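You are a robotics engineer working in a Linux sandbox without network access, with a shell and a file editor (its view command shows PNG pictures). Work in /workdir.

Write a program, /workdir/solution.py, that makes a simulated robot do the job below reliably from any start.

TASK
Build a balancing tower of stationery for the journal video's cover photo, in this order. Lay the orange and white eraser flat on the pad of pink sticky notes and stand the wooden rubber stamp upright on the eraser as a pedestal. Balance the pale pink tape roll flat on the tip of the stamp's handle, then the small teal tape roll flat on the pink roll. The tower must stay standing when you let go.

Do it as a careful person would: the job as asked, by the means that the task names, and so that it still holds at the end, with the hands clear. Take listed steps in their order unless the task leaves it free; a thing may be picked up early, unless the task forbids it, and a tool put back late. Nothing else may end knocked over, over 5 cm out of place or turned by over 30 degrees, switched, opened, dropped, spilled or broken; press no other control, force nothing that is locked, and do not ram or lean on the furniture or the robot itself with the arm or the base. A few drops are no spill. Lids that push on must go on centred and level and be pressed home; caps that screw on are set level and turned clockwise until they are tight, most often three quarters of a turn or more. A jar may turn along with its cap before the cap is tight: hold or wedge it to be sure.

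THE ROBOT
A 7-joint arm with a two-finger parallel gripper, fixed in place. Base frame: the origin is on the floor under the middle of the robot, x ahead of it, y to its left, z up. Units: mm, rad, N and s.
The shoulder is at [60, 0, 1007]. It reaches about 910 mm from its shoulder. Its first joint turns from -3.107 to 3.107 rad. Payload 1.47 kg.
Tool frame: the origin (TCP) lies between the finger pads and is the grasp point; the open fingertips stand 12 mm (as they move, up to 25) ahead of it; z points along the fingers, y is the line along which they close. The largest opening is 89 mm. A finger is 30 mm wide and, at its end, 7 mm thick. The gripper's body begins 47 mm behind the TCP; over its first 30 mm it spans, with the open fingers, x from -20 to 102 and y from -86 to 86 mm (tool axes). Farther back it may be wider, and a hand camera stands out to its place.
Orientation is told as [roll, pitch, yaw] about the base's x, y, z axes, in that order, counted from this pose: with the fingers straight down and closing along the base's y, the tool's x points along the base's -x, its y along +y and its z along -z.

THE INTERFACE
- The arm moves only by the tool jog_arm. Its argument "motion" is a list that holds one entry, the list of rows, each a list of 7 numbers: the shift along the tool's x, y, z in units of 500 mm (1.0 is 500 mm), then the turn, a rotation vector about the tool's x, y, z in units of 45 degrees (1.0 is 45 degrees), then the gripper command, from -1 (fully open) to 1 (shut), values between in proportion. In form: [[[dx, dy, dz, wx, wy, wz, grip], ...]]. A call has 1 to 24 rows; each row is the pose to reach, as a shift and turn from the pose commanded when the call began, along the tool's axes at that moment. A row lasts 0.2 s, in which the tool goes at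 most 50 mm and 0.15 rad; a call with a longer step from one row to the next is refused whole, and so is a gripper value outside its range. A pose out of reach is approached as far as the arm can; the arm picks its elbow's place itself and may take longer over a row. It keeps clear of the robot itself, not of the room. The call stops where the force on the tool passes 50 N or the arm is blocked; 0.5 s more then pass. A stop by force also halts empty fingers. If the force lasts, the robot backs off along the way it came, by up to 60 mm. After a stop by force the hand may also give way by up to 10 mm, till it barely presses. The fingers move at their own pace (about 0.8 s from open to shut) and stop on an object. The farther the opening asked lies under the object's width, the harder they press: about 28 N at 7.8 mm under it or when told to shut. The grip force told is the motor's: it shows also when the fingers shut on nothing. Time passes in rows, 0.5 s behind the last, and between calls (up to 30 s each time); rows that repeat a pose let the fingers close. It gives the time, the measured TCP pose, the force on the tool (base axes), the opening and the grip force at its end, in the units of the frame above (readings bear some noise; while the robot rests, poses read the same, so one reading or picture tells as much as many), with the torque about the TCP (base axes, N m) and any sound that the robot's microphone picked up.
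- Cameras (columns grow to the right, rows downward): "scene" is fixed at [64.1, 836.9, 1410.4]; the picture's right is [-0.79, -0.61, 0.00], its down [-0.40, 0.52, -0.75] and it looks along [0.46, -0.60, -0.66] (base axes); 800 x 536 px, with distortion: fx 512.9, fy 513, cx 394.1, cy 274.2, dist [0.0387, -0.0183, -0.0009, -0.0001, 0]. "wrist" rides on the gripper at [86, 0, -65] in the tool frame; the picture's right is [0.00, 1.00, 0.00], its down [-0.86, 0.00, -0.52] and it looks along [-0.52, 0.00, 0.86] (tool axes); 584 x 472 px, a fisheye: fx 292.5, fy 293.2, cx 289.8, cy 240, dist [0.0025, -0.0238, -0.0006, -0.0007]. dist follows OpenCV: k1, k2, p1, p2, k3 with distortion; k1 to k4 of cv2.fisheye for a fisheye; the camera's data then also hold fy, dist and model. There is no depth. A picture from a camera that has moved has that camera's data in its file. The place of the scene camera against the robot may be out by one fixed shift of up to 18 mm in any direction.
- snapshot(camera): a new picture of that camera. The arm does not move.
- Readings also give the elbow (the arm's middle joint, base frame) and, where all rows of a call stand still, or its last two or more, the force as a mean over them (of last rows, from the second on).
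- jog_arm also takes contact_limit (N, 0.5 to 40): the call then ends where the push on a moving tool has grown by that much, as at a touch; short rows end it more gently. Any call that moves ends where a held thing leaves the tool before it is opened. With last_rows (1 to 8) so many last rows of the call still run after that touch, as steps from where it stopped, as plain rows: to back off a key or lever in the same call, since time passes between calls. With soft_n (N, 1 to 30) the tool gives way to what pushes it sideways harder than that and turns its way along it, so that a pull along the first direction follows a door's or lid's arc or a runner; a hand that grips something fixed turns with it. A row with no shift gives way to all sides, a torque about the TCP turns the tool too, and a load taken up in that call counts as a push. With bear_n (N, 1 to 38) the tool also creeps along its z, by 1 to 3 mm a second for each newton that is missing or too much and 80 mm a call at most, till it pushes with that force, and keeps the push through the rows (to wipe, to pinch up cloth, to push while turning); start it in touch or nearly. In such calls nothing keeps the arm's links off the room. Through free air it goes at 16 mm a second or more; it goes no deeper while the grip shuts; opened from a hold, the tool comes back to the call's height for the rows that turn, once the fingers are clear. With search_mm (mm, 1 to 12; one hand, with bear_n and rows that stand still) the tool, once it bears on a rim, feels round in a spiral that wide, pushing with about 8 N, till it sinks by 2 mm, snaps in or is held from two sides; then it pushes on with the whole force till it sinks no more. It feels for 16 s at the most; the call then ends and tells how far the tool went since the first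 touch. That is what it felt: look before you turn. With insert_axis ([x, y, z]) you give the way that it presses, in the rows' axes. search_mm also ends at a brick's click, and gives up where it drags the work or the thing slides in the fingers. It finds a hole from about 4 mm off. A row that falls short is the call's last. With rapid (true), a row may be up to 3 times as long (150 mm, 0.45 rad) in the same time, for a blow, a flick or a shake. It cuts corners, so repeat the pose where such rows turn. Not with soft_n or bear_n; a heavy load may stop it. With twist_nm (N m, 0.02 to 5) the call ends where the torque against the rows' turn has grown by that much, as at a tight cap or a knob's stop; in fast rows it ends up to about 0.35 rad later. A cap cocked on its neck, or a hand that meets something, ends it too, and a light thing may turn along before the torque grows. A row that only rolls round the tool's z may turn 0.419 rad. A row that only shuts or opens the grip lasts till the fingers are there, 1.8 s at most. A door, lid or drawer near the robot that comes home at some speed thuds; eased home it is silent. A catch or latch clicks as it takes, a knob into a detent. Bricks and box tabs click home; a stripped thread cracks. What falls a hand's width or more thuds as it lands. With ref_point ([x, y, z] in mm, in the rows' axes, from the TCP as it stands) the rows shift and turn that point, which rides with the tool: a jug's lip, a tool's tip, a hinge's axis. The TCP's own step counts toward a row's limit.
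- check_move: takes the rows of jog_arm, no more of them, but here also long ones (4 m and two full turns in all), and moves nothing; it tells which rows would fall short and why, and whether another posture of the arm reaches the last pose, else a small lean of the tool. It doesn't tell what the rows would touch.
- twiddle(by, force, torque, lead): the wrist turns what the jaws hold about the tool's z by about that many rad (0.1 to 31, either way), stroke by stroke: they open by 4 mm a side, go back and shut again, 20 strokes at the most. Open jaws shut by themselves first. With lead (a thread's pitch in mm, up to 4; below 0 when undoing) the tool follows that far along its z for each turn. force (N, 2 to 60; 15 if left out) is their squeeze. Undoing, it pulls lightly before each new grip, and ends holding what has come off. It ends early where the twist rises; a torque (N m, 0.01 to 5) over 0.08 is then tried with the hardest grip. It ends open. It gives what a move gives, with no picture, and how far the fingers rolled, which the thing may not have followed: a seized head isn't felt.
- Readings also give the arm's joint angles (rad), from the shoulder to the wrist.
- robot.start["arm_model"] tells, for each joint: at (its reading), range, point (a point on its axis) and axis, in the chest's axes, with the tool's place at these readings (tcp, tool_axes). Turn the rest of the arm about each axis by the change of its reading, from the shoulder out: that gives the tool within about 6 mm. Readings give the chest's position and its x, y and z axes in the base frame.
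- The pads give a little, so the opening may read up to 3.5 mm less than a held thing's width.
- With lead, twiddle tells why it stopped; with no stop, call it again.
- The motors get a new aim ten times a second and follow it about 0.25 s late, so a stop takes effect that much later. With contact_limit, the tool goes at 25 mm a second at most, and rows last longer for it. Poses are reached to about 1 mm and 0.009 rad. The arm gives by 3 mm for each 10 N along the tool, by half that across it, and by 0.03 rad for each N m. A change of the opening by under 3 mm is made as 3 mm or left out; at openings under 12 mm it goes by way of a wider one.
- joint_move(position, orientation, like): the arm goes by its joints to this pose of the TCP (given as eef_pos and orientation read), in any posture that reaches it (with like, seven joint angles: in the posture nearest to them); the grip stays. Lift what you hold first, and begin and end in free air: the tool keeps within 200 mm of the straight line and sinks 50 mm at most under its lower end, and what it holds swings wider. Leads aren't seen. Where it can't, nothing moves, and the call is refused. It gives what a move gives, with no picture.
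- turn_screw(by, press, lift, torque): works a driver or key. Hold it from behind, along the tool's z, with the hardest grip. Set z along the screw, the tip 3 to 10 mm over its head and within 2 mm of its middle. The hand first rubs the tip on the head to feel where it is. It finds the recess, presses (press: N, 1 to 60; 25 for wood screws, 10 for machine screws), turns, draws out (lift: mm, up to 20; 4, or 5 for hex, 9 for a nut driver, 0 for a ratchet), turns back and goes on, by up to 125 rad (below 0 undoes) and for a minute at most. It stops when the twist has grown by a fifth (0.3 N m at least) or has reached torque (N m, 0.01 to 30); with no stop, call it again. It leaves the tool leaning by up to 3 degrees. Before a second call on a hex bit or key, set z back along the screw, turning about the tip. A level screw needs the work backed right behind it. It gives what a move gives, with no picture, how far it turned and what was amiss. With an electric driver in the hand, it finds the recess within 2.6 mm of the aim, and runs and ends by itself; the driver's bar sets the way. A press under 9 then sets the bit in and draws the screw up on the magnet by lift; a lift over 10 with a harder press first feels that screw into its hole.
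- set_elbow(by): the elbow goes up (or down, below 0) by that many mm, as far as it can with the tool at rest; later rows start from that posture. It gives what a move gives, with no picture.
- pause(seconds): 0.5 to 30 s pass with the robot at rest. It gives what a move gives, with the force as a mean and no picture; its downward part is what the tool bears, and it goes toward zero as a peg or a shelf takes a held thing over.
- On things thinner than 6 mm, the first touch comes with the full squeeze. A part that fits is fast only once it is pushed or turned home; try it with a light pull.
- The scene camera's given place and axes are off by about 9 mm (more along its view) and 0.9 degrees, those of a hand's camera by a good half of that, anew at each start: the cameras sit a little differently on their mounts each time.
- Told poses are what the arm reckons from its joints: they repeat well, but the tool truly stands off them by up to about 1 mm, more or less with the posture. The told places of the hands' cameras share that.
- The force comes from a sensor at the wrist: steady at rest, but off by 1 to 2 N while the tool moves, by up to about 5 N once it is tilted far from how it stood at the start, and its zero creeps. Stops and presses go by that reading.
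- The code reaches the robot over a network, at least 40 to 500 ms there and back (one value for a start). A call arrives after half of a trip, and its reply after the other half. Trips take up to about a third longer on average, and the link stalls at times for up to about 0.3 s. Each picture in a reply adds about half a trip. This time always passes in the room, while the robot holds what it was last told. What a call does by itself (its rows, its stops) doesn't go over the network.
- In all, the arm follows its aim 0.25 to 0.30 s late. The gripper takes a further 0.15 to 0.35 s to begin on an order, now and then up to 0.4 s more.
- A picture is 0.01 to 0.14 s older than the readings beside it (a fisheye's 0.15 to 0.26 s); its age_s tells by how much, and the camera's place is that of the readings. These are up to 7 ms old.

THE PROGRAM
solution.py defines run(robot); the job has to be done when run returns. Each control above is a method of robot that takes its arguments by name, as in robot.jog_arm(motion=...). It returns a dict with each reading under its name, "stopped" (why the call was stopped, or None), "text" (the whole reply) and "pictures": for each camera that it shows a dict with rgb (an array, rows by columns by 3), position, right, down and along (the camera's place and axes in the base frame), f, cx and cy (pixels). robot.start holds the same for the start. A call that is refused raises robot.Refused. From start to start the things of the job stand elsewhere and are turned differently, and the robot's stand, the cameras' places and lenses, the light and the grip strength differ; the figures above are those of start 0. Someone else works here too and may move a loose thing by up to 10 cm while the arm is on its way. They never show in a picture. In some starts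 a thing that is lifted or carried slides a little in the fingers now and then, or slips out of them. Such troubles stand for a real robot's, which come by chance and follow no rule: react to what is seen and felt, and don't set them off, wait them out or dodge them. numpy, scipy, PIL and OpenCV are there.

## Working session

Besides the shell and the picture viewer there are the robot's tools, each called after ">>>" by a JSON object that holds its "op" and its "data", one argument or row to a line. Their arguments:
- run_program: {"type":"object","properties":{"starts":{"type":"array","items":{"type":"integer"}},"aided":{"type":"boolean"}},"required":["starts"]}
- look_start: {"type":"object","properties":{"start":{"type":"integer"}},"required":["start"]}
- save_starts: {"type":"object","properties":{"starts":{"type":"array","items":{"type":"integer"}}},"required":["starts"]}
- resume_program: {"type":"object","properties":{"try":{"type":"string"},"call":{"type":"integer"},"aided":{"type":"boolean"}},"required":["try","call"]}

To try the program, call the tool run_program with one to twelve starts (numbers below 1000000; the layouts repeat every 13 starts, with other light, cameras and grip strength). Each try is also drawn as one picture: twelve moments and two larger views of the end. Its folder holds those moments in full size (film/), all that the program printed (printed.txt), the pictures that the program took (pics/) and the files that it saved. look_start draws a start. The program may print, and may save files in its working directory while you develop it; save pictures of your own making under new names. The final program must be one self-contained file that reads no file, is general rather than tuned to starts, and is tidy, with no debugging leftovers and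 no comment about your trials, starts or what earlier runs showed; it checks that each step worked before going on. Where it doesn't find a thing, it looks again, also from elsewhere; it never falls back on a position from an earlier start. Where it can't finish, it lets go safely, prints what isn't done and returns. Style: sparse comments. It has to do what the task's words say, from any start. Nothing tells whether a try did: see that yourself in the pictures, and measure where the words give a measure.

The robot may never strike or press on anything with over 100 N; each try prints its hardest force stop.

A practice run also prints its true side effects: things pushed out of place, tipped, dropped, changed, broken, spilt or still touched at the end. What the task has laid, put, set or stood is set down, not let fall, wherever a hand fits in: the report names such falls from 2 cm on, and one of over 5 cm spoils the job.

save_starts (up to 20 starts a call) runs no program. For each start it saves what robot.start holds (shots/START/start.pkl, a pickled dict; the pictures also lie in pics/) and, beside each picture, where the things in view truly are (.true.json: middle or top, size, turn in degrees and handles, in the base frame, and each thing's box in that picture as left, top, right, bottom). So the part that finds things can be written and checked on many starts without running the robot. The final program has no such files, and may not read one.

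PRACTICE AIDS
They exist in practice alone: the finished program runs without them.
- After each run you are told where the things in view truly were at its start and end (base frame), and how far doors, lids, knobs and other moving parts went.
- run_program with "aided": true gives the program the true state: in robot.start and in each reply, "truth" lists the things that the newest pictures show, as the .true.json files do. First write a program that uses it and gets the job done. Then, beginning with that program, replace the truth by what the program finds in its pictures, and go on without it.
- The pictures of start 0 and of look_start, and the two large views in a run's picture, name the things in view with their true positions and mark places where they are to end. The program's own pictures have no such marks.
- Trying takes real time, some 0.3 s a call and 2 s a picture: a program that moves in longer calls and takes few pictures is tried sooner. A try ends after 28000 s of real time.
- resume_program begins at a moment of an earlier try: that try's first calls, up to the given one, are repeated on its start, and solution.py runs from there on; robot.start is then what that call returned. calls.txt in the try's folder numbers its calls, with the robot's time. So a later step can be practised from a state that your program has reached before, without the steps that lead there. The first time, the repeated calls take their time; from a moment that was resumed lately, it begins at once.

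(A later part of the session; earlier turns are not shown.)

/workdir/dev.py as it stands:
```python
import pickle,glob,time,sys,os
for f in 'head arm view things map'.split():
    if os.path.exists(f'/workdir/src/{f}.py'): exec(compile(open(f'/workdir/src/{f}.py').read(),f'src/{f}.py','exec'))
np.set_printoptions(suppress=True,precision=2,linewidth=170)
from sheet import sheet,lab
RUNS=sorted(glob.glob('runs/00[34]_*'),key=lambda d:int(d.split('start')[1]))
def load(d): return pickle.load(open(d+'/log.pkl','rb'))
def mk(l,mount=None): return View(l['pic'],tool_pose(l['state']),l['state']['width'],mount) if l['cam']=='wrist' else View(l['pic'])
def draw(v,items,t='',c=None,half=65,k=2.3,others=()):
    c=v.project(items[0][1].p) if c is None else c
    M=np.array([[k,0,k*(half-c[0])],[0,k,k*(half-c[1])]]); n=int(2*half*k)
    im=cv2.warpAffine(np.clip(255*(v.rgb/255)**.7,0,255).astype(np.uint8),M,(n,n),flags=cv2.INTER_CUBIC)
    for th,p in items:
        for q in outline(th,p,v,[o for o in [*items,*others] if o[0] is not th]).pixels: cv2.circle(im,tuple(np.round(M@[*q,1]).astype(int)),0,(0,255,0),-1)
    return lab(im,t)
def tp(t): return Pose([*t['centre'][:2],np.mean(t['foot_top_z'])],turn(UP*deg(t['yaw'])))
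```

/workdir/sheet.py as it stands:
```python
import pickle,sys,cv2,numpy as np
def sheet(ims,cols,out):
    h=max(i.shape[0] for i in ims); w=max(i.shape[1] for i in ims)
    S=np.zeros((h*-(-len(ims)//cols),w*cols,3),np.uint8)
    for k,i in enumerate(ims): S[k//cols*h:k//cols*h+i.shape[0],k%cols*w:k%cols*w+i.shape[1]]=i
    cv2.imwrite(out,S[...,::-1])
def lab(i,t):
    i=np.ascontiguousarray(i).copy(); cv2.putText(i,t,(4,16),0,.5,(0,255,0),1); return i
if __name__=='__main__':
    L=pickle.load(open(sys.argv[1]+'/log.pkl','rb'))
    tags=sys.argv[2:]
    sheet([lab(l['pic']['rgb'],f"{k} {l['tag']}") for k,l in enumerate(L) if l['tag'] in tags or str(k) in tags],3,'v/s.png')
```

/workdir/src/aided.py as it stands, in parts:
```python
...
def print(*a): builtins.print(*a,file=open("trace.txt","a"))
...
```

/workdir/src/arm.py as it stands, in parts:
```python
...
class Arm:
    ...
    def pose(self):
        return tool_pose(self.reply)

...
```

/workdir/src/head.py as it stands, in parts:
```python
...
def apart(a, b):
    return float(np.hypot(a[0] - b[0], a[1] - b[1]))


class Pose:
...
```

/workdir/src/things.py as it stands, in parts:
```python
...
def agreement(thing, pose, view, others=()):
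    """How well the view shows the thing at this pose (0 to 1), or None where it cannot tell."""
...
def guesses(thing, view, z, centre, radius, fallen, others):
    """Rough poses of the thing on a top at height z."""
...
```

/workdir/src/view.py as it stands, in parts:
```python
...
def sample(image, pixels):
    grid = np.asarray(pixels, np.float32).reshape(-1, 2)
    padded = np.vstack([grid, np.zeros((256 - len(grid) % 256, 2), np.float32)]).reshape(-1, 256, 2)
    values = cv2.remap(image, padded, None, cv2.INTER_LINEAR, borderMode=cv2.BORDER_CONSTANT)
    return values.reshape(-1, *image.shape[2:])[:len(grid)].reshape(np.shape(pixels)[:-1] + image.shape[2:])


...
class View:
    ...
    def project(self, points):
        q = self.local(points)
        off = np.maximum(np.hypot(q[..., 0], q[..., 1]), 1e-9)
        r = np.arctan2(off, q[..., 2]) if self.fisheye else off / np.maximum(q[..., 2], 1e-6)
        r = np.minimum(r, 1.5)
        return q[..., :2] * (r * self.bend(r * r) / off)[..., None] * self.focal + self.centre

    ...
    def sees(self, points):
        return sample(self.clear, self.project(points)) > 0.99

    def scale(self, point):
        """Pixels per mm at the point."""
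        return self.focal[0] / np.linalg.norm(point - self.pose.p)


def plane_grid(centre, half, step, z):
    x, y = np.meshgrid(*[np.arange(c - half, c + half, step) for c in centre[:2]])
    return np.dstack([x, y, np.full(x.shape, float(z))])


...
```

```bash
cd /workdir && cat > t.py <<'E'
from dev import *
cal=pickle.load(open('cal.pkl','rb')); ims=[]
for d in ['runs/003_start7','runs/004_start11','runs/003_start0']:
    L=load(d); m=Pose(*cal[d][:2]); z=cal[d][2]; S=[l for l in L if l['tag']=='survey']; V=[mk(l,m) for l in S]; K=S[-1]['K']
    T=tp(K['teal']); th=THINGS['teal']; print(T.p, apart(T.p,V[0].tool.p))
    for i,v in enumerate(V):
        if v.sees(T.p): 
            a=agreement(th,T,v); print(i,a,v.scale(T.p),[(round(apart(g.pose.p,T.p)),round(g.score,2)) for g in guesses(th,v,z,V[0].tool.p,520,False,())]); ims.append(draw(v,[(th,T)],f'{d[14:]} {i}',half=40,k=3))
sheet(ims,6,'v/s.png')
E
python3 t.py; timeout 500 python3 t2.py > /tmp/t2.txt; cp v/s.png v/s2.png; python3 t.py >/dev/null; cat /tmp/t2.txt
```

```text
[ 98.  405.  757.5] 484.28324356723306
3 0.7713791131973267 0.5627278047189764 [(1, np.float32(0.63)), (633, np.float32(0.15)), (897, np.float32(0.33)), (2, np.float32(0.69))]
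[143.  648.  757.5] 439.2974504820168
4 0.601334273815155 0.5507676004790819 [(1, np.float32(0.45)), (2, np.float32(0.57))]
5 0.30690526962280273 0.49947593370580834 [(11, np.float32(0.2)), (676, np.float32(0.58)), (4, np.float32(0.31)), (671, np.float32(0.19))]
7 0.9033808708190918 0.7249300037141714 [(1, np.float32(0.76)), (1, np.float32(0.94))]
[364.  650.  757.5] 383.65990147525196
0 0.7094913721084595 0.6179405904554747 [(0, np.float32(0.52)), (2, np.float32(0.55))]
3 0.709542453289032 0.6764587847301751 [(1, np.float32(0.53)), (2, np.float32(0.52))]
4 0.6291242837905884 0.6118242071379643 [(1, np.float32(0.5)), (2, np.float32(0.52))]
5 0.6748436093330383 0.5260141922766596 [(1, np.float32(0.54)), (1, np.float32(0.55))]
eraser
0  s0.93/0.37 t0 dz+0.2 | -1.1 -0.1 +0.8 -0.7d s0.89 | -1.5 -0.1 +1.3 -1.2d s0.94 | -1.2 +0.0 +1.0 -0.9d s0.96
3  s0.97/0.32 t0 dz-0.3 | -0.9 +0.2 +0.4 -0.9d s0.16 | -1.1 +0.0 +0.5 -1.0d s0.94 | -1.1 +0.1 +0.6 -1.1d s0.92
4  s0.92/0.36 t0 dz-0.3 | -0.3 +0.4 +0.4 -0.7d s0.80 | -0.3 +0.5 +0.5 -0.5d s0.00 | +0.0 +0.4 +0.1 -0.5d s0.00
5  s0.96/0.36 t0 dz-1.5 | +0.0 -0.1 -0.5 +0.3d s0.63 | -0.8 -0.0 +0.4 -0.4d s0.00 | -0.5 -0.0 +0.1 -0.3d s0.00
7  s0.97/0.35 t0 dz-1.5 | -0.6 +0.3 +0.2 +0.3d s0.73 | -0.9 +0.4 +0.4 -0.0d s0.73 | -0.4 +0.3 +0.0 +0.4d s0.77
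8  s0.93/0.32 t0 dz+0.2 | -0.9 +0.0 +0.9 -0.7d s0.96 | -1.7 +0.1 +1.7 -1.2d s0.96 | -1.1 +0.1 +1.2 -1.1d s0.94
9  s0.95/0.33 t0 dz+0.1 | -1.1 +0.5 +1.0 -0.6d s0.87 | -1.4 +0.5 +1.4 -1.0d s0.37 | -1.3 +0.4 +1.2 -1.0d s0.27
10 s0.98/0.34 t0 dz-0.7 | -0.6 +0.1 +0.8 -0.8d s0.31 | -1.1 +0.1 +1.2 -1.0d s0.86 | -1.0 +0.1 +1.2 -1.1d s0.85
11 s0.97/0.34 t0 dz-1.1 | -0.5 +0.2 -0.1 +0.4d s0.97 | -0.6 +0.3 +0.1 +0.1d s0.98 | -0.5 +0.3 -0.1 +0.1d s0.96
12 s0.94/0.34 t0 dz+0.1 | -1.0 +0.0 +0.3 -0.8d s0.00 | -0.9 +0.0 +0.2 -0.8d s0.00 | -0.7 +0.0 +0.0 -0.5d s0.00
14 s0.94/0.33 t0 dz+0.2 | -1.7 -0.1 +1.3 -1.3d s0.81 | -1.8 -0.0 +1.5 -1.3d s0.86 | -1.5 -0.0 +1.2 -1.2d s0.85
15 s0.96/0.34 t0 dz-1.4 | -0.4 +0.1 -0.4 +0.6d s1.00 | -0.6 +0.2 -0.2 +0.2d s0.72 | -0.4 +0.1 -0.4 +0.3d s0.61
stamp
0  s0.87/0.30 t0 dz+0.8 | -2.7 -0.2 +4.0 +2.1d s0.84 | -2.3 -0.0 +3.6 +2.1d s0.70 | -4.7 -0.4 +6.0 +4.5d s0.72
2  s0.85/0.27 t0 dz+0.1 | -2.9 -0.1 +5.3 +1.7d s0.81 | -1.2 +0.0 +2.0 +1.0d s0.76 | -0.4 +0.0 +0.5 +0.5d s0.72
3  s0.85/0.28 t0 dz+1.0 | -1.6 +0.1 +2.7 +1.5d s0.70 | -0.4 +0.4 +1.3 +0.2d s0.67 | -0.4 +0.2 +1.4 +0.5d s0.68
5  s0.83/0.22 t0 dz-0.8 | -1.3 +0.1 +0.7 +1.3d s0.75 | -0.8 -0.1 -0.2 +0.7d s0.68 | -0.8 -0.2 -0.2 +0.5d s0.63
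6  s0.84/0.25 t0 dz-1.3 | -2.7 +0.0 +2.0 +2.6d s0.73 | -4.0 -0.0 +6.5 +6.3d s0.71 | -3.5 -0.1 +4.0 +2.2d s0.77
8  s0.84/0.28 t0 dz+1.1 | -2.1 +0.1 +3.6 +1.3d s0.85 | -1.3 +0.2 +2.7 +0.6d s0.73 | -0.9 +0.1 +2.2 +0.5d s0.69
9  s0.82/0.30 t0 dz-1.2 | -1.6 +0.3 +0.9 +1.5d s0.80 | -1.4 +0.2 +0.8 +1.0d s0.72 | -3.7 +0.3 +1.8 +5.9d s0.71
10 s0.88/0.28 t0 dz-0.1 | -2.7 +0.2 +4.1 +2.0d s0.75 | -1.5 +0.1 +1.9 +1.6d s0.58 | -1.3 +0.3 +1.7 +1.3d s0.57
11 s0.88/0.30 t0 dz+0.1 | -0.4 +0.4 -0.3 +1.1d s0.74 | -3.3 +0.5 +4.3 +2.5d s0.74 | -0.3 +0.3 -0.5 +0.7d s0.70
12 s0.92/0.25 t0 dz+1.2 | -3.1 -0.6 +4.0 +3.4d s0.79 | -3.5 -0.4 +4.7 +1.9d s0.68 | -6.2 -0.8 +9.0 +4.1d s0.70
14 s0.82/0.26 t0 dz+0.3 | -0.2 -0.1 +0.5 +0.6d s0.71 | -0.2 -0.1 +0.7 +0.1d s0.62 | -0.6 -0.2 +1.1 +0.7d s0.63
15 s0.85/0.25 t0 dz+0.6 | -3.1 +0.1 +4.0 +3.1d s0.82 | -3.2 +0.1 +3.5 +3.9d s0.68 | -4.4 +0.4 +4.1 +6.5d s0.68
pink
0  s0.99/0.43 t0 dz+0.1 | -0.3 +0.2 -0.1 -0.3d s0.92 | -0.5 +0.1 +0.2 -0.9d s0.89 | -0.5 +0.2 +0.2 -0.4d s0.88
2  s0.99/0.44 t0 dz-0.7 | -1.0 +0.1 +0.9 -0.7d s0.84 | -0.9 +0.2 +0.9 -0.8d s0.85 | -0.9 +0.2 +0.9 -0.7d s0.83
3  s1.00/0.39 t0 dz+0.0 | +0.9 +0.2 -0.3 -5.4d s0.81 | -0.3 +0.1 +0.6 -0.7d s0.77 | -0.6 +0.2 +0.7 -0.3d s0.78
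5  s0.98/0.34 t0 dz-0.3 | +0.2 +0.1 +0.1 -0.2d s0.92 | -0.1 +0.2 +0.6 -1.1d s0.94 | -0.1 +0.2 +0.5 -0.8d s0.92
6  s0.95/0.40 t0 dz-1.2 | -0.6 +0.4 +0.8 -0.4d s0.85 | -0.9 +0.4 +1.2 -0.7d s0.81 | -0.9 +0.4 +1.2 -0.8d s0.82
8  s1.00/0.43 t0 dz-0.1 | +0.1 +0.1 -0.0 -0.0d s0.93 | -0.2 +0.2 +0.3 -1.2d s0.92 | -0.7 +0.3 +0.9 -2.2d s0.88
9  s0.99/0.43 t0 dz+0.1 | -0.6 +0.3 +0.5 -0.5d s0.91 | -0.9 +0.2 +0.9 -1.5d s0.90 | -0.9 +0.3 +0.9 -1.5d s0.90
10 s0.99/0.44 t0 dz-0.3 | -0.4 +0.2 +0.3 -0.4d s0.90 | -0.4 +0.2 +0.5 -0.6d s0.83 | -0.3 +0.2 +0.3 -0.4d s0.85
11 s0.99/0.42 t0 dz+0.7 | -0.3 +0.5 -0.1 -0.5d s0.88 | -0.4 +0.5 -0.0 -1.1d s0.88 | -0.5 +0.5 +0.0 -1.0d s0.87
12 s0.99/0.44 t0 dz+0.3 | -0.3 +0.3 +0.4 -0.2d s0.87 | -0.7 +0.1 +0.8 -1.5d s0.82 | -0.5 +0.1 +0.6 -0.8d s0.82
14 s0.98/0.37 t0 dz+0.2 | -0.4 +0.2 +0.3 -0.4d s0.87 | -0.4 +0.1 +0.3 -0.4d s0.81 | -0.5 +0.2 +0.4 -0.6d s0.87
15 s0.97/0.35 t0 dz-0.1 | +0.1 +0.2 +0.2 -0.2d s0.89 | -0.6 +0.2 -0.7 -1.1d s0.92 | -0.3 +0.1 -1.0 -1.1d s0.89
teal
0  s1.00/0.39 t0 dz+0.8 | -0.7 -0.0 +1.1 -3.0d s0.97 | -0.5 +0.4 +0.8 -2.0d s0.97 | -0.5 +0.2 +1.0 -2.7d s0.98
2  s0.99/0.46 t0 dz-1.0 | -0.8 -0.1 +0.8 -3.2d s0.93 | -0.5 -0.1 +0.4 -1.7d s0.95 | -0.5 -0.1 +0.5 -1.9d s0.94
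3  s1.00/0.39 t0 dz-0.2 | +0.1 +0.1 -0.8 +0.5d s0.95 | -0.8 +0.2 +0.2 -1.0d s0.97 | -0.4 +0.3 -0.0 -1.0d s0.98
5  s1.00/0.45 t0 dz+0.1 | -0.6 -0.0 +0.7 -3.0d s0.95 | -0.6 +0.0 +0.7 -1.8d s0.95 | -0.3 -0.1 +0.5 -1.8d s0.96
8  s1.00/0.41 t0 dz+0.0 | +0.7 +0.3 -0.5 +0.3d s0.96 | -0.4 +0.2 +0.8 -1.7d s0.97 | -0.1 +0.2 +0.7 -1.9d s0.97
9  s1.00/0.38 t0 dz+0.2 | -0.8 -0.0 +0.8 -3.6d s0.95 | -0.8 +0.3 +0.7 -0.2d s0.92 | -1.2 +0.3 +1.3 -2.9d s0.93
10 s0.99/0.38 t0 dz-0.8 | -0.9 +0.2 +0.6 -3.2d s0.92 | -0.7 +0.2 +0.4 -1.7d s0.94 | -0.6 +0.2 +0.4 -2.2d s0.94
12 s1.00/0.40 t0 dz+0.6 | -1.1 +0.3 +1.5 -3.3d s0.95 | -0.6 +0.4 +0.7 -0.9d s0.99 | -0.8 +0.4 +1.2 -2.0d s0.98
14 s0.99/0.44 t0 dz+0.1 | -1.0 +0.3 +0.9 -2.7d s0.92 | -0.7 +0.2 +0.5 -1.7d s0.93 | -0.7 +0.3 +0.6 -2.1d s0.93
15 s0.98/0.44 t0 dz+0.0 | -0.7 +0.1 +0.8 -3.1d s0.94 | -0.5 +0.3 +0.5 -1.8d s0.94 | -0.2 +0.2 +0.3 -2.3d s0.96
```

View /workdir/v/s.png

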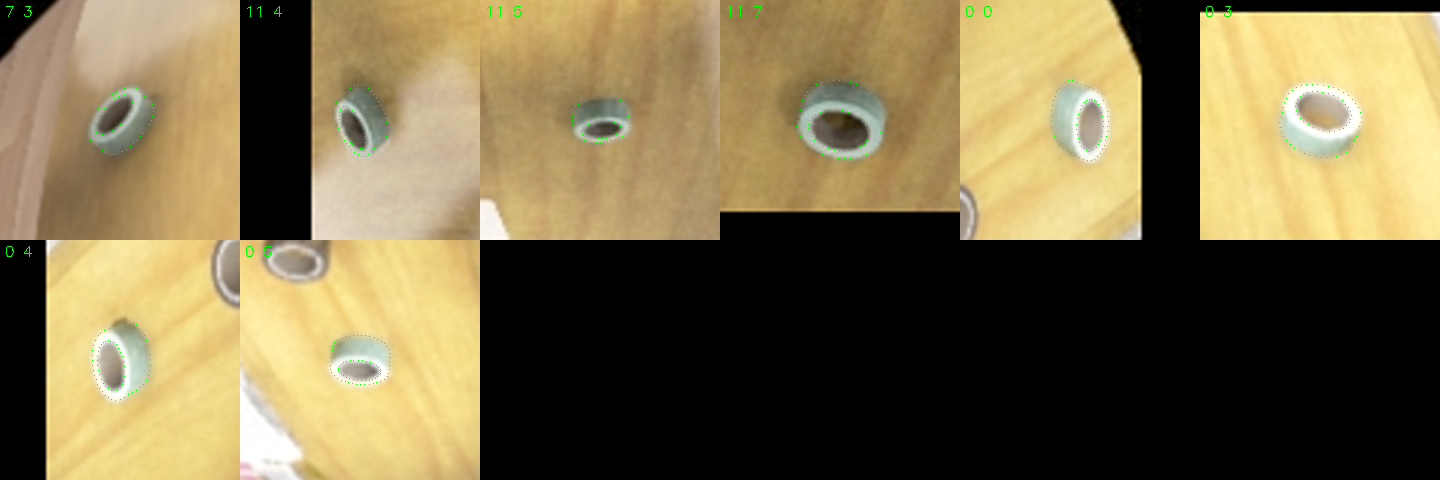

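```bash
cd /workdir && cat > t.py <<'E'
from dev import *
cal=pickle.load(open('cal.pkl','rb')); ims=[]
for d in RUNS[:12]:
    L=load(d); m=Pose(*cal[d][:2]); z=cal[d][2]; S=[l for l in L if l['tag']=='survey']; V=[mk(l,m) for l in S]; K=S[-1]['K']
    g=plane_grid(np.array([520,450.]),540,2.5,z)
    st=np.array([np.where(v.sees(g)[...,None],sample(v.rgb,v.project(g)),np.nan) for v in V])
    im=np.nan_to_num(np.nanmean(st,axis=0)).astype(np.uint8).copy()
    c=lambda p:tuple(((np.array(p[:2])-g[0,0,:2])/2.5).astype(int))
    cv2.circle(im,c([60,0]),int(724/2.5),(255,0,0),1)
    for k in K: cv2.circle(im,c(K[k]['centre']),44,(0,0,255),1)
    ims.append(lab(im,d[9:]))
sheet(ims,4,'v/s.png')
E
python3 t.py 2>/dev/null
```

```text
(no output)
```

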